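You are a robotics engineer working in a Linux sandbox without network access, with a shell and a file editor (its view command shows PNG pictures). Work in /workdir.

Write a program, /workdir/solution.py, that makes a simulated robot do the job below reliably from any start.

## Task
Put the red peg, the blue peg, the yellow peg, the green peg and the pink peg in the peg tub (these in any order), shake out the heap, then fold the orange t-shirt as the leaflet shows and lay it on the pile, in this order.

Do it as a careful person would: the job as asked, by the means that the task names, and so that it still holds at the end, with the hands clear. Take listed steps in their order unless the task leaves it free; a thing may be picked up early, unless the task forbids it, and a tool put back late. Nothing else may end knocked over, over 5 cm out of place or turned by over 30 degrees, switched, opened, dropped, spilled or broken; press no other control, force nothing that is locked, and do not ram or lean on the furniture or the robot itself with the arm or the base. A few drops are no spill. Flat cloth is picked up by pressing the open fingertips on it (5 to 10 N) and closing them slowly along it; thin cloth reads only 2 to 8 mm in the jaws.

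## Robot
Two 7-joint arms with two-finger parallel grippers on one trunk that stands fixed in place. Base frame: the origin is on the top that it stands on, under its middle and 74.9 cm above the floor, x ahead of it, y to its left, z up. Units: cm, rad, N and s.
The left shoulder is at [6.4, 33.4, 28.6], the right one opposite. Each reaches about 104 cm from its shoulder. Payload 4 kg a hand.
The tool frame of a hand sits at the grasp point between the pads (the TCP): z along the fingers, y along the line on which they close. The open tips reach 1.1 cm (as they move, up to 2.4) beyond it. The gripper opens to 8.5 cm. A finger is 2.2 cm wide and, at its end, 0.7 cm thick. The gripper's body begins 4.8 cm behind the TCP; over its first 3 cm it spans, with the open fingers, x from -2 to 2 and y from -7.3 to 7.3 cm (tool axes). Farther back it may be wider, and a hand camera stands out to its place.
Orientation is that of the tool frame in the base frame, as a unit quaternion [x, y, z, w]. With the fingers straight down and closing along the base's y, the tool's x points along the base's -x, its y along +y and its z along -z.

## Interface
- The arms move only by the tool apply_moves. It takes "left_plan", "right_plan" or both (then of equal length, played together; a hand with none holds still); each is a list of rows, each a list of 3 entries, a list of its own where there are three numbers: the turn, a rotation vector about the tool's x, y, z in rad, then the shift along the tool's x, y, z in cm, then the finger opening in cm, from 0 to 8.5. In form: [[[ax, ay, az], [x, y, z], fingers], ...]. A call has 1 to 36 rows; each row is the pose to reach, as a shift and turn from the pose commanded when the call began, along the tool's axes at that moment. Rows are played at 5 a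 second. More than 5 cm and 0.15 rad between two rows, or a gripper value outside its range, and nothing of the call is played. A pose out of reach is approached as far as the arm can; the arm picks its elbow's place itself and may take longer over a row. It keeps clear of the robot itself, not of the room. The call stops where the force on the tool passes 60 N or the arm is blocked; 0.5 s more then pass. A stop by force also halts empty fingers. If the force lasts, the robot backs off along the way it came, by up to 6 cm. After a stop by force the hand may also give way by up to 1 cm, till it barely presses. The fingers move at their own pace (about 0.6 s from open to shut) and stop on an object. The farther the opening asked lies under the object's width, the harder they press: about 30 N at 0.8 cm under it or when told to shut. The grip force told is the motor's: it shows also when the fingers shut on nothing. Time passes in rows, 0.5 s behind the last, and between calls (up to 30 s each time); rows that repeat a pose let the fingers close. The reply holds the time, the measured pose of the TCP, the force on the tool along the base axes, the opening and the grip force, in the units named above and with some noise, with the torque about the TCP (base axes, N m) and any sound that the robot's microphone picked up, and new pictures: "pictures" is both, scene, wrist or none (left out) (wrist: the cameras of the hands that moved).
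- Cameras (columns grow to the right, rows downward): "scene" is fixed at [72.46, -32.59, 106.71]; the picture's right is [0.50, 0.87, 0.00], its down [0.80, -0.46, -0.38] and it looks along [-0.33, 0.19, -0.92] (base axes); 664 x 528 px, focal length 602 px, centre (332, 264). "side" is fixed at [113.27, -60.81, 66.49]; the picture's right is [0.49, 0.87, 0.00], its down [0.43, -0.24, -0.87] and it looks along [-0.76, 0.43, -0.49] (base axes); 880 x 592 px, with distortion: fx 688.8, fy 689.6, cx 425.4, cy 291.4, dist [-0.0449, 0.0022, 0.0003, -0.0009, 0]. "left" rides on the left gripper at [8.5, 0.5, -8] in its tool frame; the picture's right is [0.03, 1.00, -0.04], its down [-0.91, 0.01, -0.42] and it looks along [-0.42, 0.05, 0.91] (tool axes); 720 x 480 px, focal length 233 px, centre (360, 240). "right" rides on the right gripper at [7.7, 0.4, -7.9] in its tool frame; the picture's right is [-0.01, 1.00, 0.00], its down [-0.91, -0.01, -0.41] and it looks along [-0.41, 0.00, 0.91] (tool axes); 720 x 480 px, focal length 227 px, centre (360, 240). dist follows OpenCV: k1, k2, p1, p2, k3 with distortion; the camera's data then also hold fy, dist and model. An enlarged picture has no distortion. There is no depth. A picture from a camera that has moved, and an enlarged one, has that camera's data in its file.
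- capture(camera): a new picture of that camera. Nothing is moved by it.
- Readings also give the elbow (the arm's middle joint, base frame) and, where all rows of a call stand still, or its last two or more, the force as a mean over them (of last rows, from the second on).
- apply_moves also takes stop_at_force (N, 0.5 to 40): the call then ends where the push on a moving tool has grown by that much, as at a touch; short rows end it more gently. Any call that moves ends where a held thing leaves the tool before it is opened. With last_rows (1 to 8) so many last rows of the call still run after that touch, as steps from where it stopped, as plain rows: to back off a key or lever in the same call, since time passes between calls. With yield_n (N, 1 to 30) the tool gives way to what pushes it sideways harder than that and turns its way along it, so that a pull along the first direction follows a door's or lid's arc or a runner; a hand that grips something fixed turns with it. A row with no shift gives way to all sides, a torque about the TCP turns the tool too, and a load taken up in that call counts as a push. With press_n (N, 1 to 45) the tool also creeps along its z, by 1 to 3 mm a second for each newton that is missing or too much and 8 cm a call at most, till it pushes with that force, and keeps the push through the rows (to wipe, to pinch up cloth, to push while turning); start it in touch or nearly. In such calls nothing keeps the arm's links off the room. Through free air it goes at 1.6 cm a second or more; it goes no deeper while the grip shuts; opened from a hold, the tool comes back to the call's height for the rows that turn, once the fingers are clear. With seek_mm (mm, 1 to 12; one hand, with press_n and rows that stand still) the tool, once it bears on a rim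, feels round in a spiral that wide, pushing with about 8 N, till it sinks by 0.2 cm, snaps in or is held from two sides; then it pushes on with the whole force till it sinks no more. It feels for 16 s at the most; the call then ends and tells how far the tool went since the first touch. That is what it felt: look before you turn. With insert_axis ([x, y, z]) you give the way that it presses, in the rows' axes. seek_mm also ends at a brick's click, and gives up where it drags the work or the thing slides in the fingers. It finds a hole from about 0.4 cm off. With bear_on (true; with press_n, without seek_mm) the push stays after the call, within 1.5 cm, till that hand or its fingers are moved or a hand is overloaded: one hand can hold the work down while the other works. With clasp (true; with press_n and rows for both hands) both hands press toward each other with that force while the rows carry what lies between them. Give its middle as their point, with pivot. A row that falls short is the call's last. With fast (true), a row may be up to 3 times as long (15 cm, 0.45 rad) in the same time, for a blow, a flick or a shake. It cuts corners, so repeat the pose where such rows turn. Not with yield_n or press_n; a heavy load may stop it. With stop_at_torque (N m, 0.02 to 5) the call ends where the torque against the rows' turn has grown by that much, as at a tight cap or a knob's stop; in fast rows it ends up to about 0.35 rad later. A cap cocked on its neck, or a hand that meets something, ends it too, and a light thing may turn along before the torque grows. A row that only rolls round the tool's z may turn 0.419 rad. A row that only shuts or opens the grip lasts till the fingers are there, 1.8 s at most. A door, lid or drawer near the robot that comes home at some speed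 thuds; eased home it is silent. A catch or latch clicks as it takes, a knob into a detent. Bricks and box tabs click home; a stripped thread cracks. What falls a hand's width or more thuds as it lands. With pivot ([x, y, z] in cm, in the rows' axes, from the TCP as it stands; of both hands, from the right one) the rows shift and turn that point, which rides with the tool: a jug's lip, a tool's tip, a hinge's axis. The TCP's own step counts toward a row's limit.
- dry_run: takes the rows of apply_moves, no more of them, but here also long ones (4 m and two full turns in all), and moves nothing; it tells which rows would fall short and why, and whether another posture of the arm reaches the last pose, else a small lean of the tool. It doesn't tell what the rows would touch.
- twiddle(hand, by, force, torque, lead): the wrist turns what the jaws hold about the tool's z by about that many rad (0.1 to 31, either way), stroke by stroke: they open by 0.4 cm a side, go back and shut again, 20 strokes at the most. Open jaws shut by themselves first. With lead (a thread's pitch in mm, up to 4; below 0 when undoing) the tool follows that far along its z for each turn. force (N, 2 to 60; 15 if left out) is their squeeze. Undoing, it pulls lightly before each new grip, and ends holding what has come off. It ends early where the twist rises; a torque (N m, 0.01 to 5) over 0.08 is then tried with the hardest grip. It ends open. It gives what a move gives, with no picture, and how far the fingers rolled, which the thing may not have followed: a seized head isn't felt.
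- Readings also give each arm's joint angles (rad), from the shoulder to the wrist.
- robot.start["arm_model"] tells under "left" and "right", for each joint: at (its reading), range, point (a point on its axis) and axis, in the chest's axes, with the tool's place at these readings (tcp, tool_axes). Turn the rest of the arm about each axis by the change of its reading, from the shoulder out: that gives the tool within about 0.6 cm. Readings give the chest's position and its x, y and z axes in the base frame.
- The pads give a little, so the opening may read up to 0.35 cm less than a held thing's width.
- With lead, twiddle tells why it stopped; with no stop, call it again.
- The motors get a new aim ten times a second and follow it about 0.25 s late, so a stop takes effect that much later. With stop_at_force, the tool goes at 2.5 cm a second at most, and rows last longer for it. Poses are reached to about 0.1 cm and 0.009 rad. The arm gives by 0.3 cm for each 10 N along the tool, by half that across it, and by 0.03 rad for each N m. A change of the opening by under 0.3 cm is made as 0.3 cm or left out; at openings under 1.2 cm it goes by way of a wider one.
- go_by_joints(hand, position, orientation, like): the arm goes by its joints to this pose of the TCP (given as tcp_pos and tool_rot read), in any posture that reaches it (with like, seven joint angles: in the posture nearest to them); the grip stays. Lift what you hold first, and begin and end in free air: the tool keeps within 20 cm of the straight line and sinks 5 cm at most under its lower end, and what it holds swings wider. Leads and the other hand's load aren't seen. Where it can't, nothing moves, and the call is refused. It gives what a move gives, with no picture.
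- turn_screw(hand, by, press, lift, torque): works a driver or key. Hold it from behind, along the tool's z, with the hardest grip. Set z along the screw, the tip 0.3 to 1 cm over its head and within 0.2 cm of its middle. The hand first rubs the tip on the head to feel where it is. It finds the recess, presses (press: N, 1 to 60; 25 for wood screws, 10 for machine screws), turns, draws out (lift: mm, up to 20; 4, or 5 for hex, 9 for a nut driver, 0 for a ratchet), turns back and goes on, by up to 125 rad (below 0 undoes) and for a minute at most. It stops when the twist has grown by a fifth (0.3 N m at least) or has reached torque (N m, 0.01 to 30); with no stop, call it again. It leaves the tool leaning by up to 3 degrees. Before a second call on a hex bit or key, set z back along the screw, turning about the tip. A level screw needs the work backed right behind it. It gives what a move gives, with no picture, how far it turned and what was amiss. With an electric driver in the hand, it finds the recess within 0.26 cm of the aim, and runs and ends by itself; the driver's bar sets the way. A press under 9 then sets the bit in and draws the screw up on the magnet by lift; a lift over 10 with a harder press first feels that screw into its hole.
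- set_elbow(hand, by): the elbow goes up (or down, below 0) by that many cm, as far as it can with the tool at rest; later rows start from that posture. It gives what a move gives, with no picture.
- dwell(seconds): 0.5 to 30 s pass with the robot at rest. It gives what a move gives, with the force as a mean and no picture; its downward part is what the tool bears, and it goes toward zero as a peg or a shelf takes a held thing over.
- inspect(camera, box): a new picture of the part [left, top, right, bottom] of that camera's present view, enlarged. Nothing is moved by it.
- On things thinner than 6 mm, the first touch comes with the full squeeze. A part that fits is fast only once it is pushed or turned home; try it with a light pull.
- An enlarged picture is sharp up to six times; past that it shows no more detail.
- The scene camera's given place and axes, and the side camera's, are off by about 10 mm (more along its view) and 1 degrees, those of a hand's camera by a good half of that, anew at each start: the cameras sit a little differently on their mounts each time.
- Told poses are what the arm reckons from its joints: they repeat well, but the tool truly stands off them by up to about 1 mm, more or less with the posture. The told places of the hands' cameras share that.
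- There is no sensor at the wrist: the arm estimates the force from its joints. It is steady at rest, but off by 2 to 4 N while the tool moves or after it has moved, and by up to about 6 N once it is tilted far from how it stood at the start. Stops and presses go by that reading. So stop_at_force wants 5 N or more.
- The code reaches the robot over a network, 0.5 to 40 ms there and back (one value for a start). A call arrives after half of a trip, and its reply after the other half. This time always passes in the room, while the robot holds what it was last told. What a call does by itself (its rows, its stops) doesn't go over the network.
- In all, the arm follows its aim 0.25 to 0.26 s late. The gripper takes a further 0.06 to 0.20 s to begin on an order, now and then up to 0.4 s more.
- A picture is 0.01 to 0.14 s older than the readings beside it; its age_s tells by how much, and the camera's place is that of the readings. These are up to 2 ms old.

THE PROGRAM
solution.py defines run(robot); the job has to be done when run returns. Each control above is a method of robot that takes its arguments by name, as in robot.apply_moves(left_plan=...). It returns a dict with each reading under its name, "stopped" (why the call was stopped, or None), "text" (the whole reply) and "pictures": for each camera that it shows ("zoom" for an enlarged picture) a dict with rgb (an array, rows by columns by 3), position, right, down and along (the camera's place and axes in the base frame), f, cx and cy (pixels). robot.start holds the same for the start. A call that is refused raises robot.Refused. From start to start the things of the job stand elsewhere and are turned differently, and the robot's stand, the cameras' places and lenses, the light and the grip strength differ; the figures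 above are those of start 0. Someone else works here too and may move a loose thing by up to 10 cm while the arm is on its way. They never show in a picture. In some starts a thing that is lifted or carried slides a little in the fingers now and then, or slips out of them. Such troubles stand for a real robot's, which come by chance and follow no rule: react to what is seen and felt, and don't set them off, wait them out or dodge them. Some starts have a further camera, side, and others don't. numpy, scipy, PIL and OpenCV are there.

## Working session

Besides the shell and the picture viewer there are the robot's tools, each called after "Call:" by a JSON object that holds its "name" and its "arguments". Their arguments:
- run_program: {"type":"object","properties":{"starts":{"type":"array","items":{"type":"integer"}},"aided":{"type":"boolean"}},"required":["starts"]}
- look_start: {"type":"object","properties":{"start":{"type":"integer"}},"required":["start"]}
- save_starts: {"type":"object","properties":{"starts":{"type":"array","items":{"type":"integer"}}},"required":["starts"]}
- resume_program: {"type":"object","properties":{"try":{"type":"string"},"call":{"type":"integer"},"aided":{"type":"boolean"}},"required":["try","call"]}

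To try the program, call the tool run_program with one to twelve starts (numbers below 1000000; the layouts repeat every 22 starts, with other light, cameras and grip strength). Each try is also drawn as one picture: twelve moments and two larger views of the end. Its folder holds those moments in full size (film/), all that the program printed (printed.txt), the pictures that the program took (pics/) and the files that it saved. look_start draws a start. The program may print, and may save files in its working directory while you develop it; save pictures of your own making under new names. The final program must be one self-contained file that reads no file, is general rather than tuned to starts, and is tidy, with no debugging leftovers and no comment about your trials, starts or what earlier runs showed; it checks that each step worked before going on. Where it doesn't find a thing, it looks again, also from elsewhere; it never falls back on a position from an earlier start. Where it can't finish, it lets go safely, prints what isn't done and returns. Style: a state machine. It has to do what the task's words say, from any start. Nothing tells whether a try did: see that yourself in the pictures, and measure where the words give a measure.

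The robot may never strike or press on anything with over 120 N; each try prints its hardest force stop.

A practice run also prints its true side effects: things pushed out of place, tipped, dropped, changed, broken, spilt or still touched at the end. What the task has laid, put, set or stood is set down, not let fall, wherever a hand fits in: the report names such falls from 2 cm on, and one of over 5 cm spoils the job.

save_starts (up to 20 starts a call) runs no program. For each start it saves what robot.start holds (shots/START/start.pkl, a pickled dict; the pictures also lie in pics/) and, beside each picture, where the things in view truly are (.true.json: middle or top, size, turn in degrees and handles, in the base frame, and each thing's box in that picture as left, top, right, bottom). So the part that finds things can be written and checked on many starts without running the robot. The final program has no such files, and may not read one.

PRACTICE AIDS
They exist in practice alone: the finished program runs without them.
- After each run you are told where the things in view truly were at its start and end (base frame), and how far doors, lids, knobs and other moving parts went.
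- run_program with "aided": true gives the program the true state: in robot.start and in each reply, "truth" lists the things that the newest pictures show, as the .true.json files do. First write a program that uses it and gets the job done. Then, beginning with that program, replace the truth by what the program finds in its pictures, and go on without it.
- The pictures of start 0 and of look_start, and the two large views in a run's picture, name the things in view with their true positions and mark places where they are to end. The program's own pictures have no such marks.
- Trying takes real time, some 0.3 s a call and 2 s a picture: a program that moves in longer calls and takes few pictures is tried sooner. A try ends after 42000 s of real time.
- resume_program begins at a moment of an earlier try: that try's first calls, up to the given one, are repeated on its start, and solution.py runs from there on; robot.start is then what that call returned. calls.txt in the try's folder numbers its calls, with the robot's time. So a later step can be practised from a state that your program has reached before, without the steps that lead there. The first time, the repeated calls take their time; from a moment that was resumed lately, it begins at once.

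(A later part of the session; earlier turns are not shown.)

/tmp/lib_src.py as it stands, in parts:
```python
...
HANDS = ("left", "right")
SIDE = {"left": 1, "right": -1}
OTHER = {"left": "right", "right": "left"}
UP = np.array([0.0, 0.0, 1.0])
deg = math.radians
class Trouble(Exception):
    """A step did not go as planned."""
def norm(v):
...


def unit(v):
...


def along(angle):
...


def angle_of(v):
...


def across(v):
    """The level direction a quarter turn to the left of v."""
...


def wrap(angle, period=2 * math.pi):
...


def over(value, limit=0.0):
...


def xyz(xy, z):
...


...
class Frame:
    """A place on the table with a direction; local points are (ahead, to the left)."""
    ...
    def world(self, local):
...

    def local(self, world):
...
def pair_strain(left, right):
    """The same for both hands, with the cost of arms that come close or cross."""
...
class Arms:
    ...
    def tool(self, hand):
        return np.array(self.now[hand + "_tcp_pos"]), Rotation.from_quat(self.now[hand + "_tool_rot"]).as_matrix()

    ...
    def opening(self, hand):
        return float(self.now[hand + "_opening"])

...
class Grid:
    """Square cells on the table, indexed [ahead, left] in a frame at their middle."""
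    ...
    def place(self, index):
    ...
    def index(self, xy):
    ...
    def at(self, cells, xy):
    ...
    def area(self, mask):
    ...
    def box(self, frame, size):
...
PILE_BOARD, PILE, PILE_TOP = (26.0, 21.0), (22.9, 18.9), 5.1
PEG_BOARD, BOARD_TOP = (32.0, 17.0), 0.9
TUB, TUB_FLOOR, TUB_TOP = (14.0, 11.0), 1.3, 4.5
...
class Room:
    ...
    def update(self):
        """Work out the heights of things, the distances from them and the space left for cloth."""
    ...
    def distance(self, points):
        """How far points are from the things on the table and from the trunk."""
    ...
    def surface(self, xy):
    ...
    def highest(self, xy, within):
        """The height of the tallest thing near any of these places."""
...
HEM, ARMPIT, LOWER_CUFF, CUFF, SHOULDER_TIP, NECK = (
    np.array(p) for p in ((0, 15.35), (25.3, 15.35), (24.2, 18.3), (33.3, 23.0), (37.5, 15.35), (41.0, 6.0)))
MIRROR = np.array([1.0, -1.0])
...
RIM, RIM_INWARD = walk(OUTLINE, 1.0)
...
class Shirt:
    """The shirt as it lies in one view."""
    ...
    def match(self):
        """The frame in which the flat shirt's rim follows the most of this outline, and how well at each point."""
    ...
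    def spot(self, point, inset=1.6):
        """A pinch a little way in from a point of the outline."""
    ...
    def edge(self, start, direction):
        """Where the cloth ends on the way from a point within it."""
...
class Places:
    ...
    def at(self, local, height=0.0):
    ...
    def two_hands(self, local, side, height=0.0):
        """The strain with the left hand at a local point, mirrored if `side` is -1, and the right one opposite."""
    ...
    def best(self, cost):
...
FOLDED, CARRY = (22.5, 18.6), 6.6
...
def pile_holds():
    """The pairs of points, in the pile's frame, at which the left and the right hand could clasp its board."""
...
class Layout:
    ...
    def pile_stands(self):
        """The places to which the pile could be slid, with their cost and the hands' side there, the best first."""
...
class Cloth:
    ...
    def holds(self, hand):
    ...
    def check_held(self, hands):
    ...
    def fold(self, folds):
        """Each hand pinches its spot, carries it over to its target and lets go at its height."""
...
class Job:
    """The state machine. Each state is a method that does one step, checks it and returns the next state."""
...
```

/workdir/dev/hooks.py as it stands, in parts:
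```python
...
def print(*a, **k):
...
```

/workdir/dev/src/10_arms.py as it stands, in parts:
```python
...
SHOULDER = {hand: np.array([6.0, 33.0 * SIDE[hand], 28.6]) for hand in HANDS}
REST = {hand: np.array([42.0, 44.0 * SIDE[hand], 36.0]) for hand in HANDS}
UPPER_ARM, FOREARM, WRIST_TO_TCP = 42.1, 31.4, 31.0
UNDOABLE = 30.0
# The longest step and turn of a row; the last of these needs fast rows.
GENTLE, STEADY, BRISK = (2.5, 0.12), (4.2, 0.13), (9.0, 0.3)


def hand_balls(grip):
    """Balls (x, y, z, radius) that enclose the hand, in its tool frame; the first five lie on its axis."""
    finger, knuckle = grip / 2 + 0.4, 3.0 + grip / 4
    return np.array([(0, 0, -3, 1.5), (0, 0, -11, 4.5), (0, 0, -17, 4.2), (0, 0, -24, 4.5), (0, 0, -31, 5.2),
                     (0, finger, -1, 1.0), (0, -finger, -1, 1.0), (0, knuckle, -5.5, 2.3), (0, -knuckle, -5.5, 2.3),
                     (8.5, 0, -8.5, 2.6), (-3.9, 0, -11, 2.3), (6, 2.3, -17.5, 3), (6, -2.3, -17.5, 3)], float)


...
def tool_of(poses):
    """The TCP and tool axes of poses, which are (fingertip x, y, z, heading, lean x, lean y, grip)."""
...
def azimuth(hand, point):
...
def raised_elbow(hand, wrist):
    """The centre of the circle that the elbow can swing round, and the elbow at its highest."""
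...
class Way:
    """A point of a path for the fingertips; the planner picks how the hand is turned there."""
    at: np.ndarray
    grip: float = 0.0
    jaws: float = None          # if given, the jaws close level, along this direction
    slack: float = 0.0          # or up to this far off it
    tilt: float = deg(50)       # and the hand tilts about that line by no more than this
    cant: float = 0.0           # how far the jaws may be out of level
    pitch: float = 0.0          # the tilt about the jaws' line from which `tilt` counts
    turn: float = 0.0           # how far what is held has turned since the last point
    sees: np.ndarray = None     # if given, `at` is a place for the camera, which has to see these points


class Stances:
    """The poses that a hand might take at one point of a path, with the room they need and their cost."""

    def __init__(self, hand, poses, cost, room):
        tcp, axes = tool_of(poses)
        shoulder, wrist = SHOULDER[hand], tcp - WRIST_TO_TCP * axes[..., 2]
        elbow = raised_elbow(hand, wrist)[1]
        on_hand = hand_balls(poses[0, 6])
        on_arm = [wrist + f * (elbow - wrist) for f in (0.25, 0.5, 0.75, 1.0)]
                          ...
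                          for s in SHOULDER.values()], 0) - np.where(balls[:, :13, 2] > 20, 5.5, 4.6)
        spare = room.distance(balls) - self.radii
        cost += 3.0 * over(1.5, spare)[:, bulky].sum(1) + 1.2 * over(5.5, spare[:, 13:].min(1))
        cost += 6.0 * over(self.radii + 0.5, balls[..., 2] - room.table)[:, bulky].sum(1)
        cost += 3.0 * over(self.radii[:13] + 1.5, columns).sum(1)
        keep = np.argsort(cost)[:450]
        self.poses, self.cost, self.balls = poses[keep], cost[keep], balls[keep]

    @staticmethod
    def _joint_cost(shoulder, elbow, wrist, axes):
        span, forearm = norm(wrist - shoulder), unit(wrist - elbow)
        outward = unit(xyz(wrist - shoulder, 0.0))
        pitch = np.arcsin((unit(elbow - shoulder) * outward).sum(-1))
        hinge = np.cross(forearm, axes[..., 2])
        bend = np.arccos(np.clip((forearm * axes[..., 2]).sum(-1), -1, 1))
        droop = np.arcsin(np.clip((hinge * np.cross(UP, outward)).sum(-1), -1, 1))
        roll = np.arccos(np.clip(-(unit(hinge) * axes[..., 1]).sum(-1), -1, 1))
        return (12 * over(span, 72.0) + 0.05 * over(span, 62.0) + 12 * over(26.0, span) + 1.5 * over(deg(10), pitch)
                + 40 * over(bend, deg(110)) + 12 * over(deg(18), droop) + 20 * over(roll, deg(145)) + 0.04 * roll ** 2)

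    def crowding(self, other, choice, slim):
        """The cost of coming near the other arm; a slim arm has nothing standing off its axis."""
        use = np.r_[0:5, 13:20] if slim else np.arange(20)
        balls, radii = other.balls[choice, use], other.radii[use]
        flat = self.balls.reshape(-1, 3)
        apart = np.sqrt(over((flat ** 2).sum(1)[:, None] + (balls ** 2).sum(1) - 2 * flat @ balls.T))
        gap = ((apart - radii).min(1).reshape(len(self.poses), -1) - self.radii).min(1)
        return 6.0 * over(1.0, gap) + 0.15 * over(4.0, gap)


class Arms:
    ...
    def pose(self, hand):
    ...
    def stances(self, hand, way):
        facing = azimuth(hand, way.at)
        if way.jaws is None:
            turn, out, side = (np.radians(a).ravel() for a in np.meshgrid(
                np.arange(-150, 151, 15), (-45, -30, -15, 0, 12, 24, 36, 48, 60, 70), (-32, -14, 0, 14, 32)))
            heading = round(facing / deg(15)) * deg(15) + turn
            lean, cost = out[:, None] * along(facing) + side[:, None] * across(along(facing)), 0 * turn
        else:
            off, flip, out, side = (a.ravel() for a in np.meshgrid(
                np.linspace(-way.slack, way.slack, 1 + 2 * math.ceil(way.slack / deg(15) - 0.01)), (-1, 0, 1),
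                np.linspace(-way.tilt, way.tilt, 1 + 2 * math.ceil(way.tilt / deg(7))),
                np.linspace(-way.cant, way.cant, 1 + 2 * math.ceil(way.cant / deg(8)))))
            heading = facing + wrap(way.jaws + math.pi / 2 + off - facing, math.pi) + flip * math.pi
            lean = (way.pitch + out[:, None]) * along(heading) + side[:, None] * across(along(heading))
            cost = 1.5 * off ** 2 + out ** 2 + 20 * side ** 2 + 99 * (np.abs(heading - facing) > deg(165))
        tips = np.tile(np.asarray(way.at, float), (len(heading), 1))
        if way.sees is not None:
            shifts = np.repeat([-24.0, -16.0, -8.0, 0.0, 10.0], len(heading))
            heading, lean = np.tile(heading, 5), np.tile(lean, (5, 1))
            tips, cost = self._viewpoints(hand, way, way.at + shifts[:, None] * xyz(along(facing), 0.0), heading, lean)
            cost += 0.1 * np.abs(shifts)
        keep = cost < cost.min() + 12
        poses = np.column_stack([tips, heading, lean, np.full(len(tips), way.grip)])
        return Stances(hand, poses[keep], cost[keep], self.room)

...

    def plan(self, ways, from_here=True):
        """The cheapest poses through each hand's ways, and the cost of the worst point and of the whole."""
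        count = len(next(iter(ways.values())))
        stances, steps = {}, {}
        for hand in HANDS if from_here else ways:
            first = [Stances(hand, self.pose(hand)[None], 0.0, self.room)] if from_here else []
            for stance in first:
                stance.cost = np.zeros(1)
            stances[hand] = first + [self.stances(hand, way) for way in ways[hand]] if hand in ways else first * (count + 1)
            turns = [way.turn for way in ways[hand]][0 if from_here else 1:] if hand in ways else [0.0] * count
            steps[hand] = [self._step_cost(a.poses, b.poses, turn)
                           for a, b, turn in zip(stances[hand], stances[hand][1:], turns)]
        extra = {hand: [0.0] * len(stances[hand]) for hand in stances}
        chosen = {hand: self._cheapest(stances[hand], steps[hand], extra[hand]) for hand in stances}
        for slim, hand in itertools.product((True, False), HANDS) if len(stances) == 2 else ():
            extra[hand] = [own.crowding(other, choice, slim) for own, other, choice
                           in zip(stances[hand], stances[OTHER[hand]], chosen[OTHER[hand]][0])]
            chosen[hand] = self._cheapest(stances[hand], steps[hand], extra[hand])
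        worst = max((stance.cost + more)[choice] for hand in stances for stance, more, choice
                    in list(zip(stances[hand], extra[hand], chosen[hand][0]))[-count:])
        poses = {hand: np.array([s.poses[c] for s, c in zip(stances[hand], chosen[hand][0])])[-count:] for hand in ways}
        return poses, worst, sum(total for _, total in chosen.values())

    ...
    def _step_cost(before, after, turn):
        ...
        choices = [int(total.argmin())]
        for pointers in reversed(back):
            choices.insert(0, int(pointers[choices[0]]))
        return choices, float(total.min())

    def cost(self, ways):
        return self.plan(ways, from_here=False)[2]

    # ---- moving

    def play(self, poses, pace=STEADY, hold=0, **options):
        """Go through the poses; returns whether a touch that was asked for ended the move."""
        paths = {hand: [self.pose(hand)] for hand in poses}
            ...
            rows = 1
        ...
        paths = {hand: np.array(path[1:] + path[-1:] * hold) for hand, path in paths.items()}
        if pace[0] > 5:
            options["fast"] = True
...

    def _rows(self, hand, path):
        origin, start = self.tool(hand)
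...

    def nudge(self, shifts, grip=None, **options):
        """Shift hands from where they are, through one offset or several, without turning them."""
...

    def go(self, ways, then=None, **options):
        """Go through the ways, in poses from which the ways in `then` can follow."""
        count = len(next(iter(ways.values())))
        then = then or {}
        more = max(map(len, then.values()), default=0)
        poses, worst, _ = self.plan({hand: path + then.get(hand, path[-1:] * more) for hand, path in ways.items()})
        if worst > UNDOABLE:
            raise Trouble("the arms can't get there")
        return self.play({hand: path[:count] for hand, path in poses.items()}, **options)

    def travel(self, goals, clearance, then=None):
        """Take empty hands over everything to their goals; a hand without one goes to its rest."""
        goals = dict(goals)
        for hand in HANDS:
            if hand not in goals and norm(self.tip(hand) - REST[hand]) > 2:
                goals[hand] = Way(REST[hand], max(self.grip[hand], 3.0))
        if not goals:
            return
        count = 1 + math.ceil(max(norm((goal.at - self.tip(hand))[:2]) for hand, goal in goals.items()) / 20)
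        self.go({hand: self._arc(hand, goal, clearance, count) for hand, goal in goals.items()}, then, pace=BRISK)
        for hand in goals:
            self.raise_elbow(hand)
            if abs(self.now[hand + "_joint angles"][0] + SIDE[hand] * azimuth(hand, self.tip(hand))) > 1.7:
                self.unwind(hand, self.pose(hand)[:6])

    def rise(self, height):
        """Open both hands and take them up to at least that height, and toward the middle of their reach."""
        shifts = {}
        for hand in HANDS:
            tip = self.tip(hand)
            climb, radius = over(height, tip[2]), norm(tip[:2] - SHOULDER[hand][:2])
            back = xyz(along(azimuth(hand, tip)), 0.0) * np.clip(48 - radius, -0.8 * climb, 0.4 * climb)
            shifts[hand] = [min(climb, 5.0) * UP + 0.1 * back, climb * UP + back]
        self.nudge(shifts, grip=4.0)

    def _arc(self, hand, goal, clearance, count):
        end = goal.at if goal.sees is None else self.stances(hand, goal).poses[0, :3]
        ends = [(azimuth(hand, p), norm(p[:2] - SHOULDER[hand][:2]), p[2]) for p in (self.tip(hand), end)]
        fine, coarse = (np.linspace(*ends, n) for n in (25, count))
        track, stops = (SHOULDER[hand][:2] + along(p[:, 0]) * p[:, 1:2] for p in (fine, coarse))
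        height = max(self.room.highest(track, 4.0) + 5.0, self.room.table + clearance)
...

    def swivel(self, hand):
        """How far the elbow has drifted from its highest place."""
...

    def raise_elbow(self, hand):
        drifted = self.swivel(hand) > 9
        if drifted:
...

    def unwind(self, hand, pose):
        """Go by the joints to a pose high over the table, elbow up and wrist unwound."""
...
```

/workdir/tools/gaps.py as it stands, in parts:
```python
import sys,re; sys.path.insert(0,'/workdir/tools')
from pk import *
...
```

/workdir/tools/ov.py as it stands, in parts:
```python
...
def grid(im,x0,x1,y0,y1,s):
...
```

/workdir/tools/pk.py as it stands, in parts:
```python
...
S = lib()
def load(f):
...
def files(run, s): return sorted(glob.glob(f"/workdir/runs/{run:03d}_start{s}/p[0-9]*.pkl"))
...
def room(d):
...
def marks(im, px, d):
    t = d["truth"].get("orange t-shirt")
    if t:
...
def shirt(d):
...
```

```bash
cd /workdir && python3 - <<'EOF'
import re
p='dev/src/10_arms.py'; s=open(p).read()
def rep(a,b,cnt=1):
    global s
    assert s.count(a)>=1, a
    s=s.replace(a,b,cnt)
def between(a,b,new):
    global s
    i=s.index(a); j=s.index(b,i); s=s[:i]+new+s[j:]

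rep('''def hand_balls(grip):''','''# How far each ball of the hand and of the arm may stand off its place, as the arm picks its elbow's place itself.
SWAY = np.array([0, 0, 0, 0.5, 1.0] + [0] * 8 + [1.5, 2.5, 3.2, 3.5, 3.2, 2.5, 1.5])


def hand_balls(grip):''')
rep('''BRISK = (2.5, 0.12), (4.2, 0.13), (9.0, 0.3)

''','''BRISK = (2.5, 0.12), (4.2, 0.13), (9.0, 0.3)
''')
between('class Stances:','    @staticmethod\n    def _joint_cost','''def nearness(gap):
    """The cost of a gap between the arms."""
    return 6.0 * over(1.2, gap) + 0.2 * over(4.5, gap)


class Stances:
    """Poses of a hand, with the room they need and their cost; with `most`, only so many of the cheapest."""

    def __init__(self, hand, poses, cost, room, most=None):
        tcp, axes = tool_of(poses)
        shoulder, wrist = SHOULDER[hand], tcp - WRIST_TO_TCP * axes[..., 2]
        elbow = raised_elbow(hand, wrist)[1]
        on_hand = hand_balls(poses[:, 6].max())
        on_arm = [wrist + f * (elbow - wrist) for f in (0.25, 0.5, 0.75, 1.0)]
        on_arm += [elbow + f * (shoulder - elbow) for f in (0.2, 0.4, 0.6)]
        balls = np.concatenate([tcp[:, None] + on_hand[:, :3] @ axes.transpose(0, 2, 1), np.stack(on_arm, 1)], 1)
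        self.radii = np.array([*on_hand[:, 3], 4.6, 4.6, 4.8, 6.0, 5.0, 5.0, 5.0])
        cost = cost + self._joint_cost(shoulder, elbow, wrist, axes) + 0.5 * norm(poses[:, 4:6])
        keep = cost < cost.min() + (25 if most else np.inf)
        cost, poses, balls = cost[keep], poses[keep], balls[keep]
        bulky = self.radii > 2
        columns = np.min([np.hypot(norm(balls[:, :13, :2] - s[:2]), over(balls[:, :13, 2], 33.0)) - 2.5 * (s is not shoulder)
                          for s in SHOULDER.values()], 0) - np.where(balls[:, :13, 2] > 20, 6.0, 4.6)
        spare = room.distance(balls) - self.radii
        cost += 3.0 * over(1.5, spare)[:, bulky].sum(1) + 0.3 * over(4.0, spare[:, bulky].min(1))
        cost += 1.2 * over(5.5, spare[:, 13:].min(1))
        cost += 6.0 * over(self.radii + 0.5, balls[..., 2] - room.table)[:, bulky].sum(1)
        cost += 3.0 * over(self.radii[:13] + 1.5, columns).sum(1)
        keep = np.argsort(cost)[:most] if most else slice(None)
        self.poses, self.cost, self.balls = poses[keep], cost[keep], balls[keep]

''')
rep('''        balls, radii = other.balls[choice, use], other.radii[use]''','''        balls, radii = other.balls[choice, use], (other.radii + SWAY)[use]''')
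rep('''        gap = ((apart - radii).min(1).reshape(len(self.poses), -1) - self.radii).min(1)
        return 6.0 * over(1.0, gap) + 0.15 * over(4.0, gap)
''','''        return nearness(((apart - radii).min(1).reshape(len(self.poses), -1) - self.radii - SWAY).min(1))

    def gaps(self, other):
        """The gaps to the other arm, pose by pose."""
        apart = norm(self.balls[:, :, None] - other.balls[:, None])
        return (apart - (self.radii + SWAY)[:, None] - other.radii - SWAY).min((1, 2))
''')
rep('''    pitch: float = 0.0          # the tilt about the jaws' line from which `tilt` counts
''','''    pitch: float = 0.0          # the tilt about the jaws' line from which `tilt` counts
    lean: np.ndarray = None     # if given, the lean that would be best
''')
rep('''            cost = 1.5 * off ** 2 + out ** 2 + 20 * side ** 2 + 99 * (np.abs(heading - facing) > deg(165))
''','''            cost = 4 * off ** 2 + 99 * (np.abs(heading - facing) > deg(165))
            cost += out ** 2 + 20 * side ** 2 if way.lean is None else 0
        if way.lean is not None:
            cost += 2.5 * norm(lean - way.lean) ** 2
''')
rep('''        return Stances(hand, poses[keep], cost[keep], self.room)''','''        return Stances(hand, poses[keep], cost[keep], self.room, 450)''')
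between('    def plan(self','        extra = {hand','''    def plan(self, ways, from_here=True):
        """The cheapest poses through each hand's ways, and the cost of the worst point and of the whole.

        For a way that is None, the hand stays as it stands now.
        """
        count = len(next(iter(ways.values())))
        stances, steps = {}, {}
        for hand in HANDS if from_here else ways:
            path = [None] * from_here + ways.get(hand, [None] * count)
            still = Stances(hand, self.pose(hand)[None], 0.0, self.room)
            still.cost[:] = 0
            known = {key: self.stances(hand, way) if way else still for key, way in {id(way): way for way in path}.items()}
            stances[hand] = [known[id(way)] for way in path]
            steps[hand] = [self._step_cost(a.poses, b.poses, way.turn if a is not b and way else 0.0)
                           for a, b, way in zip(stances[hand], stances[hand][1:], path[1:])]
''')
between('    # ---- moving','        if pace[0] > 5:','''    def route(self, ways, then):
        """Poses through the ways from which those in `then` can follow, and the cost of the worst point.

        More points are put in where the straight way between two poses is worse than either.
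        """
        more = max(map(len, then.values()), default=0)
        for _ in range(3):
            count = len(next(iter(ways.values())))
            poses, worst, _ = self.plan({hand: path + then.get(hand, path[-1:] * more) for hand, path in ways.items()})
            paths = {hand: np.vstack([self.pose(hand), *poses.get(hand, [self.pose(hand)] * count)[:count]]) for hand in HANDS}
            left, right = (Stances(hand, np.linspace(path[:-1], path[1:], 7).reshape(-1, 7), 0.0, self.room)
                           for hand, path in paths.items())
            cost = (np.maximum(left.cost, right.cost) + nearness(left.gaps(right))).reshape(7, count)
            excess = cost.max(0) - np.maximum(cost[0], cost[-1])
            if excess.max() < 2:
                break
            ways = {hand: list(path) for hand, path in ways.items()}
            for k, (hand, path) in itertools.product(np.flatnonzero(excess >= 2)[::-1], ways.items()):
                way = path[k] and replace(path[k], turn=path[k].turn / 2)
                path[k:k + 1] = [way and Way(paths[hand][k:k + 2, :3].mean(0), way.grip, turn=way.turn), way]
        return {hand: paths[hand][1:] for hand in ways}, max(worst, excess.max())

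    # ---- moving

    def play(self, poses, pace=STEADY, hold=0, **options):
        """Go through the poses; returns whether a touch that was asked for ended the move."""
        paths = {hand: [self.pose(hand)] for hand in poses}
        for goals in zip(*poses.values()):
            stretches = [(path[-1], goal) for path, goal in zip(paths.values(), goals)]
            landing = pace[0] > 5 and any(goal[2] < min(start[2] - 1, self.room.table + 10) for start, goal in stretches)
            rows = next(n for n in itertools.count(1) if all(self._within(hand, np.linspace(*stretch, n + 1), STEADY if landing else pace)
                                                             for hand, stretch in zip(paths, stretches)))
            for path, stretch in zip(paths.values(), stretches):
                path.extend(np.linspace(*stretch, rows + 1)[1:])
        paths = {hand: np.array(path[1:] + path[-1:] * hold) for hand, path in paths.items()}
''')
between('    @staticmethod\n    def _within','    def _rows','''    @staticmethod
    def _within(hand, path, pace):
        """Whether these rows keep to a pace, and ask no more of the shoulder and the elbow than they can follow."""
        tcp, axes = tool_of(path)
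        turns = Rotation.from_matrix(axes[:-1].transpose(0, 2, 1) @ axes[1:]).magnitude()
        wrist = tcp - WRIST_TO_TCP * axes[..., 2]
        forearm = unit(wrist - raised_elbow(hand, wrist)[1])
        return (norm(np.diff(path[:, :3], axis=0)).max() <= pace[0] and norm(np.diff(tcp, axis=0)).max() <= pace[0] + 0.6
                and turns.max() <= pace[1] and norm(np.diff(forearm, axis=0)).max() <= max(0.16, pace[1] - 0.14)
                and np.abs(wrap(np.diff(azimuth(hand, wrist)))).max() <= 0.24)

''')
between('    def go(self','    def swivel','''    def go(self, ways, then=None, **options):
        """Go through the ways, in poses from which the ways in `then` can follow."""
        return self.follow(*self.route(ways, then or {}), **options)

    def follow(self, poses, worst, **options):
        if worst > UNDOABLE:
            raise Trouble("the arms can't get there")
        return self.play(poses, **options)

    def travel(self, goals, clearance, then=None):
        """Take the hands over everything to their goals, at once or in turn; a hand without one goes to its rest."""
        goals = dict(goals)
        for hand in HANDS:
            if hand not in goals and norm(self.tip(hand) - REST[hand]) > 2:
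                goals[hand] = Way(REST[hand], max(self.grip[hand], 3.0))
        if not goals:
            return
        count = 1 + math.ceil(max(norm((goal.at - self.tip(hand))[:2]) for hand, goal in goals.items()) / 16)
        arcs = {hand: self._arc(hand, goal, clearance, count) for hand, goal in goals.items()}
        poses, worst = self.route(arcs, then or {})
        for first in HANDS if len(goals) == 2 and worst > 3 else ():
            ahead, behind = arcs[first], arcs[OTHER[first]]
            in_turn = self.route({first: ahead + ahead[-1:] * len(behind), OTHER[first]: [None] * len(ahead) + behind}, then or {})
            if in_turn[1] < worst - 1:
                poses, worst = in_turn
        self.follow(poses, worst, pace=BRISK)
        for hand in goals:
            self.raise_elbow(hand)
            if abs(self.now[hand + "_joint angles"][0] + SIDE[hand] * azimuth(hand, self.tip(hand))) > 1.7:
                self.unwind(hand, self.pose(hand)[:6])

    def _arc(self, hand, goal, clearance, count):
        """Ways round the shoulder to a goal, each high enough for the stretches before and after it."""
        end = goal.at if goal.sees is None else self.stances(hand, goal).poses[0, :3]
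        ends = [(azimuth(hand, p), max(20.0, norm(p[:2] - SHOULDER[hand][:2])), p[2]) for p in (self.tip(hand), end)]
        fine = np.linspace(*ends, 8 * count - 7)
        track = SHOULDER[hand][:2] + along(fine[:, 0]) * fine[:, 1:2]
        return [Way(xyz(track[k], max(fine[k, 2], self.room.highest(track[max(k - 8, 0):k + 9], 5.0) + 6.0,
                                      self.room.table + clearance)), goal.grip) for k in range(0, len(fine), 8)] + [goal]

    def rise(self, height):
        """Open both hands and take them up to at least that height, and toward the middle of their reach."""
        shifts = {}
        for hand in HANDS:
            tip = self.tip(hand)
            climb, radius = over(height, tip[2]), norm(tip[:2] - SHOULDER[hand][:2])
            back = xyz(along(azimuth(hand, tip)), 0.0) * np.clip(48 - radius, -0.8 * climb, 0.4 * climb)
            shifts[hand] = [min(climb, 5.0) * UP + 0.1 * back, climb * UP + back]
        self.nudge(shifts, grip=4.0)

    def part(self):
        """Take each hand a little up and, where there is room, away from the other arm."""
        poses = {}
        for hand in HANDS:
            outward = SIDE[hand] * across(along(azimuth(hand, self.tip(hand))))
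            choices = self.pose(hand) + [[*(step * outward), 3, 0, 0, 0, 0] for step in (6, 3, 0)]
            poses[hand] = Stances(hand, choices, np.arange(3.0), self.room, 1).poses
        self.play(poses)

''')
rep("drifted = self.swivel(hand) > 9","drifted = self.swivel(hand) > 8.5")
open(p,'w').write(s)
EOF
grep -n "joint angles" dev/src/10_arms.py; grep -h "qL" runs/027_start{3,4}/log.txt | head -2 | sed 's/.*apply_m//; s/!!.*qL/ qL/'
```

```text
390:            if abs(self.now[hand + "_joint angles"][0] + SIDE[hand] * azimuth(hand, self.tip(hand))) > 1.7:
15 L[37.9,-28.6,26] h-7 l[12,-20] o4.03 F[0,1,3] sw4 R[67.4,-33.6,13.5] h-0 l[-0,-0] o4.03 F[0,1,0] sw5  qL[1.26, 0.667, 0.358, 1.089, -0.272, 1.014, -0.806] qR[0.166, 0.866, 0.403, 1.044, -0.311, 1.29, 0.194]
7 L[38,-28.5,27] h-7 l[12,-20] o4.03 F[-0,2,2] sw2 R[66.8,-33.6,16.3] h0 l[-0,-0] o4.03 F[-1,0,1] sw4  qL[1.204, 0.656, 0.25, 1.061, -0.183, 1.035, -0.857] qR[0.145, 0.822, 0.354, 1.026, -0.258, 1.337, 0.164]
```

```bash
cd /workdir && python3 - <<'EOF'
import sys; sys.path.insert(0,'/workdir/tools')
from pk import *
for a in "0:190 3:149 4:182 5:157 5:218 6:231 7:215 8:207 9:383 10:209 13:147 21:275 5:169 8:156 10:159 5:234 10:183 0:140 9:139".split():
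    s,c=map(int,a.split(':')); d=load(f"/workdir/runs/027_start{s}/p{c:03d}.pkl"); sh=shirt(d); f,fol=sh.match(); t=d['truth']['orange t-shirt']
    L=f.local(sh.outline)
    tips=[L[np.argmax(L[:,0]-0.05*(L[:,1]-u)**2)] for u in (6,-6)]
    e=np.array([[f.local(sh.edge(f.world((v,0)),k*f.left))[1] for k in (1,-1)] for v in (5,20,33)])
    top=sh.grid.at(sh.mask,f.world(np.stack(np.mgrid[31:38,-13:14],-1))).mean()
    print(a,'neck',f.local(t['neck'][:2]).round(1),'tips',np.round(tips,1).tolist(),'edges',e.round(1).tolist(),'top %.2f'%top,'hem %.0f collar %.0f'%(fol[S.RIM[:,0]<0.1].sum(),fol[S.RIM[:,0]>37].sum()),'area %.0f'%sh.area)
EOF
```

```text
0:190 neck [41.6  0.7] tips [[42.9, 5.3], [42.7, -4.5]] edges [[15.9, -15.7], [16.1, -16.1], [21.6, -19.2]] top 1.00 hem 27 collar 15 area 1387
3:149 neck [40.9  2. ] tips [[42.0, 4.8], [42.0, -1.8]] edges [[15.0, -16.3], [15.9, -15.3], [19.7, -22.9]] top 1.00 hem 27 collar 20 area 1351
4:182 neck [41.6 -0.2] tips [[42.0, 4.7], [42.4, -5.6]] edges [[15.8, -15.2], [15.3, -16.1], [18.7, -19.4]] top 1.00 hem 26 collar 20 area 1328
5:157 neck [40.6 -2.2] tips [[42.1, 3.1], [41.7, -7.5]] edges [[16.0, -14.7], [15.1, -16.0], [22.2, -20.5]] top 1.00 hem 26 collar 22 area 1363
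5:218 neck [41.   1.1] tips [[42.6, 6.2], [42.7, -4.4]] edges [[15.4, -16.3], [16.7, -15.6], [20.1, -19.1]] top 1.00 hem 22 collar 20 area 1364
6:231 neck [40.9 -0.7] tips [[42.4, 4.5], [41.9, -5.6]] edges [[15.4, -15.8], [15.8, -15.8], [19.3, -20.2]] top 1.00 hem 18 collar 21 area 1345
7:215 neck [41.6  1.3] tips [[42.5, 6.1], [42.6, -3.9]] edges [[15.0, -15.5], [15.8, -15.5], [19.0, -21.4]] top 1.00 hem 24 collar 20 area 1347
8:207 neck [40.8  3.4] tips [[41.1, 8.5], [42.9, -1.9]] edges [[15.7, -15.4], [15.5, -15.2], [20.6, -17.0]] top 1.00 hem 24 collar 19 area 1320
9:383 neck [40.6  1.3] tips [[41.9, 6.1], [41.9, -4.0]] edges [[15.7, -15.8], [15.7, -15.9], [18.1, -20.5]] top 1.00 hem 13 collar 22 area 1261
10:209 neck [40.6  0.7] tips [[41.2, 6.0], [42.2, -4.3]] edges [[16.2, -15.8], [16.0, -15.9], [18.9, -19.4]] top 1.00 hem 26 collar 27 area 1342
13:147 neck [39.9  3.2] tips [[40.9, 7.3], [40.6, -1.2]] edges [[11.6, -15.6], [15.0, -14.4], [18.2, -19.3]] top 0.97 hem 19 collar 14 area 1213
21:275 neck [41.1  0.6] tips [[42.6, 5.5], [42.6, -4.9]] edges [[15.2, -16.0], [16.5, -15.5], [21.3, -18.9]] top 1.00 hem 24 collar 19 area 1352
5:169 neck [41.   2.7] tips [[41.7, 7.3], [42.1, -2.3]] edges [[15.5, -16.6], [16.0, -15.2], [15.8, -22.5]] top 1.00 hem 2 collar 18 area 1278
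8:156 neck [41.8  0.9] tips [[42.1, 5.9], [42.7, -3.5]] edges [[14.7, -15.2], [15.4, -15.1], [21.8, -22.9]] top 1.00 hem 0 collar 16 area 1241
10:159 neck [40.9  2.6] tips [[41.4, 7.2], [42.0, -2.6]] edges [[14.0, -15.4], [16.3, -15.5], [16.5, -22.7]] top 1.00 hem 2 collar 20 area 1261
5:234 neck [40.1  1.2] tips [[41.4, 6.1], [41.1, -5.2]] edges [[16.1, -15.8], [17.0, -15.7], [22.1, -24.0]] top 1.00 hem 26 collar 27 area 1390
10:183 neck [26.9  1.1] tips [[32.2, 4.9], [32.2, -5.8]] edges [[15.8, -15.8], [16.3, -16.1], [-0.0, -0.0]] top 0.28 hem 29 collar 0 area 1124
0:140 neck [33.8  3.8] tips [[37.7, 7.5], [35.6, -7.9]] edges [[15.7, -16.3], [16.1, -15.6], [15.4, -22.3]] top 0.73 hem 28 collar 1 area 1231
9:139 neck [33.3 -0.1] tips [[36.3, 4.2], [32.3, -5.7]] edges [[15.5, -15.7], [15.6, -15.4], [18.4, -0.7]] top 0.40 hem 27 collar 0 area 1112
```

```bash
cd /workdir && cat > tools/ed.py <<'EOF'
class F:
    def __init__(s,n): import glob; s.p=glob.glob(f'/workdir/dev/src/{n}_*.py')[0] if n[0].isdigit() else '/workdir/'+n; s.t=open(s.p).read()
    def rep(s,a,b):
        assert s.t.count(a)==1,(s.t.count(a),a); s.t=s.t.replace(a,b); return s
    def between(s,a,b,new):
        i=s.t.index(a); j=s.t.index(b,i) if b else len(s.t); s.t=s.t[:i]+new+s.t[j:]; return s
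    def __enter__(s): return s
    def __exit__(s,e,*a):
        if e is None: open(s.p,'w').write(s.t)
EOF
python3 - <<'EOF'
import sys; sys.path.insert(0,'/workdir/tools')
from ed import F
with F('10') as f:
    f.rep('''    return axes[..., 2] * beyond[..., None] - axes[..., 0] * np.clip(5 * axes[..., 2:, 0], -1, 1)
''','''    lower = np.abs(axes[..., 2, 1]) * (0.6 + np.asarray(grip) / 2)
    return axes[..., 2] * beyond[..., None] - axes[..., 0] * np.clip(5 * axes[..., 2:, 0], -1, 1) - lower[..., None] * UP
''')
    f.rep('"""From the TCP to the lowest edge of the fingertips."""','"""From the TCP to the point between the fingertips that is level with their lowest edge."""')
    f.between('            rows = next(n for n in itertools.count(1)','            for path, stretch in zip','''            rows = next((n for n in range(1, 60) if all(self._within(hand, np.linspace(*stretch, n + 1), STEADY if landing else pace)
                                                        for hand, stretch in zip(paths, stretches))), 60)
''')
with F('25') as f:
    f.rep("PILE_BOARD, PILE, PILE_TOP = (26.0, 21.0), (22.9, 18.9), 5.1","PILE_BOARD, PILE, PILE_TOP, FULL_PILE_TOP = (26.0, 21.0), (22.9, 18.9), 5.1, 9.5")
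    f.rep("self.heights[grid.box(self.pile, PILE)] = PILE_TOP","self.heights[grid.box(self.pile, PILE)] = FULL_PILE_TOP")
    f.between("    def surface(self","    def highest",'''    def surface(self, xy):
        """The height of what cloth would lie on at these places."""
        tops = ((self.board, PEG_BOARD, BOARD_TOP), (self.pile, PILE_BOARD, BOARD_TOP), (self.pile, PILE, PILE_TOP))
        return self.table + np.max([top * (np.abs(frame.local(xy)) < np.add(size, 0.4) / 2).all(-1) for frame, size, top in tops], 0)

''')
with F('30') as f:
    f.rep("((0, 15.35), (25.3, 15.35), (24.2, 18.3), (33.3, 23.0), (37.5, 15.35), (41.0, 6.0))","((0, 15.6), (25.3, 15.6), (24.2, 18.3), (33.3, 23.0), (37.8, 15.4), (41.8, 5.4))")
    f.rep("(39.0, 9.0), NECK, (39.8, 2.0)","(39.8, 9.0), NECK, (40.3, 2.0)")
    f.rep("room.heights < PILE_TOP + 0.1","room.heights <= FULL_PILE_TOP")
    f.rep("    thickness: float = 0.0\n","    thickness: float = 0.0\n    lean: np.ndarray = None\n\n    @property\n    def bite(self):\n        \"\"\"Where the fingers meet.\"\"\"\n        return self.at + 0.3 * self.opening * self.inward\n")
    f.rep('''    def outermost(self''','''    def nearest(self, point):
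        return self.outline[np.argmin(norm(self.outline - point))]

    def collar(self, frame):
        """The two tips of the collar, in the shirt's frame."""
        local = frame.local(self.outline)
        return np.array([local[np.argmax(local[:, 0] - 0.05 * (local[:, 1] - side * NECK[1]) ** 2)] for side in (1, -1)])

    def covers(self, frame, ahead, left):
        """The share of a stretch of a frame that lies under the cloth."""
        return self.grid.at(self.mask, frame.world(list(itertools.product(range(*ahead), range(*left))))).mean()

    def outermost(self''')
    f.rep('''        trouble = 0.25 * over(2.0, room.clear) ** 2 + 0.2 * over(2.5, room.inland) ** 2 + 0.6 * room.floor''','''        trouble = 0.2 * over(3.0, room.clear) ** 2 + 0.2 * over(2.5, room.inland) ** 2 + 0.4 * room.floor''')
    f.rep('''        return float(np.min(cost)), self.frame(np.argmin(cost))
''','''        return float(np.min(cost)), self.frame(np.argmin(cost))

    def few(self, cost, count):
        """The best frames that differ from each other, with their costs."""
        cost = np.array(cost, float)
        for _ in range(count):
            least, frame = self.best(cost)
            yield least, frame
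            cost[norm(self.origin - frame.origin) / 7 + np.abs(wrap(self.angle - frame.angle)) / deg(28) < 1] += 1000
''')
with F('35') as f:
    f.rep("cost + places.two_hands(CUFF, side) + places.two_hands((2, 21), side, 40)","cost + places.two_hands(HEM, side) + places.two_hands((42, 14), side, 44)")
    f.rep('by its sleeves from these','by its hem from these').rep("np.min([places.two_hands(CUFF, side) + cost","np.min([places.two_hands(HEM, side) + cost")
    f.rep("itertools.product((HEM, CUFF), (1, MIRROR))","itertools.product((HEM, SHOULDER_TIP), (1, MIRROR))")
EOF
cat > tools/fake.py <<'EOF'
"""a robot that reaches every pose at once, and a shirt made of a polygon: to try the planning alone"""
import sys,time,math; sys.path.insert(0,'/workdir/tools')
from pk import *
from scipy.spatial.transform import Rotation as R
class Fake:
    class Refused(Exception): pass
    def __init__(s):
        s.start=pickle.load(open('/workdir/shots/0/start.pkl','rb')); s.n=dict(s.start); s.t=0; s.rows=0
    def rep(s):
        for h in S.HANDS:
            tcp=np.array(s.n[h+'_tcp_pos']); ax=R.from_quat(s.n[h+'_tool_rot']).as_matrix()
            s.n[h+'_elbow']=S.raised_elbow(h,tcp-31*ax[:,2])[1]; s.n[h+'_joint angles']=[-S.SIDE[h]*S.azimuth(h,tcp)]
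        s.n['stopped']=None; return dict(s.n)
    def apply_moves(s,**k):
        for h in S.HANDS:
            if h+'_plan' in k:
                P=k[h+'_plan']; m=3 if k.get('fast') else 1
                sh=np.array([[0,0,0]]+[r[1] for r in P]); ro=R.from_rotvec([[0,0,0]]+[r[0] for r in P])
                assert S.norm(np.diff(sh,axis=0)).max()<=5*m and (ro[:-1].inv()*ro[1:]).magnitude().max()<=0.15*m
                a,t,g=P[-1]; r=R.from_quat(s.n[h+'_tool_rot'])
                s.n[h+'_tcp_pos']=np.array(s.n[h+'_tcp_pos'])+r.apply(t); s.n[h+'_tool_rot']=(r*R.from_rotvec(a)).as_quat(); s.n[h+'_opening']=max(g,0.7); n=len(P)
        s.t+=0.2*n+0.5; return s.rep()
    def go_by_joints(s,hand,position,orientation,like):
        s.n[hand+'_tcp_pos']=position; s.n[hand+'_tool_rot']=orientation; return s.rep()
    def set_elbow(s,**k): return s.rep()
def poly_shirt(P):
    sh=S.Shirt.__new__(S.Shirt); g=sh.grid=S.Grid(S.Frame(P.mean(0),0.0),(72,72),0.25)
    sh.mask=cv2.fillPoly(np.zeros(g.shape,np.uint8),[np.rint(g.index(P)[:,::-1]).astype(np.int32)],1)>0
    sh.points=g.xy[sh.mask]; sh.face_up=False; sh.found=True; sh.centre=sh.points.mean(0); sh.area=g.area(sh.mask)
    sh.outline=g.place(cv2.findContours(sh.mask.astype(np.uint8),cv2.RETR_EXTERNAL,cv2.CHAIN_APPROX_NONE)[0][0][:,0,::-1]); return sh
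def rooms():
    out={}
    for f in sorted(glob.glob('/workdir/runs/0*_start*/log.txt')):
        r,s=int(f.split('/')[-2][:3]),int(f.split('start')[1][:-8])
        if r>=25 and s%22 not in out and len(files(r,s))>9: out[s%22]=files(r,s)[9]
    return dict(sorted(out.items()))
def job(f):
    rb=Fake(); j=S.Job(rb); j.room.__dict__.update(room(load(f)).__dict__)
    for h in S.HANDS: j.arms.grip[h]=4.0; j.arms.unwind(h,[*S.REST[h],S.azimuth(h,S.REST[h]),0,0])
    j.worst=[]; fo=j.arms.follow
    def follow(p,w,**k): j.worst.append(w); return fo(p,w,**k)
    j.arms.follow=follow
    return j,rb
def plot(r):
    im=np.zeros(r.grid.shape+(3,),np.uint8); im[r.top]=(0,90,0); im[r.floor>0]=(150,120,60); im[r.heights>0]=(200,200,200)
    im=cv2.resize(im[::-1,::-1],None,fx=2.5,fy=2.5,interpolation=cv2.INTER_NEAREST)
    px=lambda P: np.rint((189.5-r.grid.index(P))[...,::-1]*2.5).astype(np.int32)
    for p in S.POSTS: cv2.circle(im,tuple(px(np.array(p)).tolist()),12,(90,90,90),-1)
    return im,px
EOF
grep -h "qL" runs/027_start{0,13,17,7}/log.txt | sed 's/.*apply_m//; s/!!.*qL/ qL/; s/ h[^R]*R\[/ R[/; s/ h.*qL/ qL/' | awk 'NR%5==1' | cut -c1-170
```

```text
15 L[79.2,-12.5,17.2] R[88.6,-1.6,13.3] qL[0.817, 1.136, -0.002, 0.759, 1.075, 0.901, 1.553] qR[0.049, 1.229, -0.55, 0.637, -0.058, 0.705, 0.682]
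12 L[66.2,-17.6,26.8] R[79.5,-15.8,14] qL[1.41, 0.934, 0.997, 1.227, -0.077, 0.522, -1.381] qR[0.309, 0.906, 0.19, 0.988, -0.199, 0.848, 0.136]
20 L[34.6,10.8,11.7] R[31,13.6,11.7] qL[0.307, 0.592, -0.253, 1.735, -0.096, 1.166, -0.412] qR[1.508, 0.668, 0.476, 1.566, -0.08, 0.871, -0.215]
7 L[40.8,11.4,33.2] R[29.2,9,34] qL[0.202, 0.702, -0.501, 0.918, 0.012, 2.054, 1.068] qR[1.009, 0.23, -0.103, 1.442, 0.073, 1.222, -0.173]
15 L[34,15.4,12.8] R[32.5,14.3,11.5] qL[0.021, 0.764, -0.609, 1.611, 0.122, 1.382, 1.101] qR[1.084, 0.56, -0.019, 1.724, 0.138, 0.588, -0.257]
15 L[34.1,15.5,12.7] R[32.3,14.3,11.5] qL[0.021, 0.754, -0.607, 1.625, 0.133, 1.367, 1.084] qR[1.047, 0.572, -0.054, 1.691, 0.122, 0.635, -0.227]
7 L[84.5,-24.7,21.9] R[97,-21.8,16.1] qL[0.564, 1.213, -0.492, 0.534, 0.97, 0.513, 2.049] qR[0.042, 1.157, -0.026, 0.586, -0.297, 0.651, 0.138]
```

```bash
cd /workdir && python3 - <<'EOF'
import sys; sys.path.insert(0,'/workdir/tools')
from ed import F
with F('35') as f:
    f.rep("FOLDED, CARRY = (22.5, 18.6), 6.6","FOLDED, CARRY = (22.3, 18.0), 6.4\nSTYLE = 'sweep'  # DEV")
    f.rep("(PILE_BOARD[axis] / 2 + 0.7)","(PILE_BOARD[axis] / 2 + 1.0)")
    f.rep("self.stands = self.pile_stands()","self.stands = self.pile_stands(30)")
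    f.rep('''    def pile_stands(self):
        """The places to which the pile could be slid, with their cost and the hands' side there, the best first."""''','''    def pile_stands(self, count, avoid=()):
        """Good places to slide the pile to without meeting certain points, with their cost and the hands' side there."""''')
    f.rep("np.mgrid[-36:37:3, -36:37:3, -60:61:15]","np.mgrid[-42:43:3, -42:43:3, -90:91:15]")
    f.between("        sliding = np.where(np.hypot","    def in_the_way",'''        for point, places in itertools.product(avoid, (stands, halfway)):
            offset = np.abs([((point - places.origin) * axis).sum(1) for axis in (places.ahead, across(places.ahead))])
            sliding += 100 * (offset.T < np.add(PILE_BOARD, 5) / 2).all(1)
        sliding = np.where(np.hypot(x, y) + np.abs(turn) > 0, sliding + 1.0 + 0.03 * np.hypot(x, y) + 0.008 * np.abs(turn), 0)
        laying = {side: sum(stands.two_hands((v, CARRY), side, z) for v, z in ((14, 30), (-9, 6))) for side in (1, -1)}
        return [(cost, stand, side) for side in laying for cost, stand in stands.few(sliding + 2 * laying[side], count)]

''')
    f.rep("for more, stand, side in self.stands[:30] + self.stands[30::5]], 0)","for more, stand, side in self.stands], 0)")

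with F('40') as f:
    f.between("    def over_spot","    def folders",'''    def finger_levels(self, spot):
        """What each open finger would come down on at a spot; the tub counts as endlessly high."""
        corners = np.array([[spot.at + side * reach * spot.inward + edge * across(spot.inward) for edge in (-1.3, 1.3)
                             for reach in (spot.opening / 2, spot.opening / 2 + 1)] for side in (1, -1)])
        in_tub = (np.abs(self.room.tub.local(corners)) < np.add(TUB, 2) / 2).all(-1)
        return np.where(in_tub, np.inf, self.room.surface(corners)).max(1)

    def level_spot(self, spot, toward):
        """The spot, moved toward a point as far as is needed for both fingers to stand on one level."""
        for shift in np.arange(0, 4.6, 0.5):
            moved = replace(spot, at=spot.at + shift * unit(toward - spot.at))
            first, second = self.finger_levels(moved)
            if first == second < np.inf:
                return moved
        return spot

    def over_spot(self, spot, height):
        level = min(self.finger_levels(spot).max(), self.room.table + PILE_TOP)
        return Way(xyz(spot.at, level + spot.thickness + height), spot.opening, float(angle_of(spot.inward)), spot.slack,
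                   lean=spot.lean)

    def pinch(self, spots, then, clearance=12.0):
        """Press the open fingertips on each spot and close them along the cloth."""
        arms = self.arms
        presses = {hand: self.over_spot(spot, 0.15) for hand, spot in spots.items()}
        arms.travel({hand: self.over_spot(spot, 5.0) for hand, spot in spots.items()}, clearance,
                    {hand: [presses[hand]] + then[hand] for hand in spots})
        arms.go({hand: [way] for hand, way in presses.items()}, then, pace=(1.8, 0.1), hold=1)
        pressed = {hand: np.r_[spots[hand].at, max(way.at[2], arms.tip(hand)[2] - 0.3), arms.pose(hand)[3:]]
                   for hand, way in presses.items()}
        for attempt in range(3):
            shut = {}
            for hand, pose in pressed.items():
                jaws = across(along(pose[3]))
                slide = 0.3 * pose[6] * (jaws @ spots[hand].inward) * jaws
                shut[hand] = [pose + [*slide, -0.3, 0, 0, 0, -pose[6]]]
            arms.play(shut)
            pressed = {hand: pose + [*(0.7 * spots[hand].inward), -0.12, 0, 0, 0, 0.5]
                       for hand, pose in pressed.items() if not self.holds(hand)}
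            if not pressed:
                return
            if attempt < 2:
                arms.play({hand: [pose + [0, 0, 2, 0, 0, 0, 0]] * 3 + [pose] * 2 for hand, pose in pressed.items()})
        raise Trouble("the fingers closed on nothing")

    def let_go(self, hands, opening=4.0, away=(0.0, 0.0)):
        """Open the fingers, draw them off to the side if `away` tells so, and lift them."""
        arms = self.arms
        lift = 0.1 if STYLE == "sweep" else 1.0
        arms.nudge({hand: [0.1 * UP] * 3 + [xyz(away, lift)] if norm(away) else 0.3 * UP for hand in hands}, grip=opening,
                   pace=(1.6, 0.1))
        arms.go({hand: [Way(arms.tip(hand) + 7 * UP, opening, arms.pose(hand)[3] + math.pi / 2, tilt=deg(63), cant=deg(56),
                            lean=arms.pose(hand)[4:6])] for hand in hands})

    def swing(self, spot, target, height):
        """The ways of a pinched edge as it is folded over to a target."""
        start, level = spot.bite, self.room.surface(spot.at)
        length, ways = norm(target - start), []
        for t in (0.17, 0.35, 0.55, 0.78, 1.0):
            share = 0.3 * (1 - math.cos(math.pi * t)) + 0.4 * t
            z = level + share * (self.room.surface(target) + height - level) + (0.36 * length + 0.5) * math.sin(math.pi * t)
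            lean = None if spot.lean is None else spot.lean * (1 - t) - t * deg(48) * unit(target - start)
            ways.append(Way(xyz(start + share * (target - start), z), 0.0, float(angle_of(spot.inward)),
                            min(spot.slack + deg(15), deg(90)), deg(56), deg(48), lean=lean))
        return ways

''')
    f.between("    def fold(self","    def line",'''    def fold(self, folds, away):
        """Each hand pinches its spot, carries it over to its target and lets go at its height."""
        ways = {hand: self.swing(*fold) for hand, fold in folds.items()}
        self.pinch({hand: fold[0] for hand, fold in folds.items()}, ways)
        self.arms.go(ways, pace=(3.2, 0.13))
        self.check_held(folds)
        self.let_go(folds, 3.5, away)

''')
    f.rep("pace=(14.0, 0.3)","pace=(14.0, 0.44)")
    f.t+='''
class PileMover:
    """Slides the pile over the table, with its board clasped between the shut hands."""

    def __init__(self, arms, room):
        self.arms, self.room = arms, room

    def ways(self, hold, frames, gap=0.0, height=0.35):
        out, turns = unit(hold[0] - hold[1]), np.diff([frame.angle for frame in (self.room.pile, *frames)])
        return {hand: [Way(xyz(frame.world(point + SIDE[hand] * gap * out), self.room.table + height), turn=turn,
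                           lean=-SIDE[hand] * deg(15) * along(frame.angle + angle_of(out))) for frame, turn in zip(frames, turns)]
                for hand, point in zip(HANDS, hold)}

    def plan(self, goal):
        """The cost of sliding the pile to a goal, the best hold for it and the frames on the way."""
        start = self.room.pile
        shift, turn = goal.origin - start.origin, wrap(goal.angle - start.angle)
        frames = [Frame(start.origin + s * shift, start.angle + s * turn)
                  for s in np.linspace(0, 1, 2 + int(max(abs(turn) / deg(16), norm(shift) / 15)))]
        likely = sorted(pile_holds(), key=lambda hold: sum(pair_strain(*xyz(f.world(hold), 0.0)) for f in (start, goal)))
        with self.room.without_pile():
            costs = [self.arms.plan(self.ways(hold, frames[::len(frames) - 1]), False)[1] for hold in likely[:4]]
        return min(costs), likely[np.argmin(costs)], frames

    def slide(self, goal):
        pass

'''
EOF
```

```text
(no output)
```

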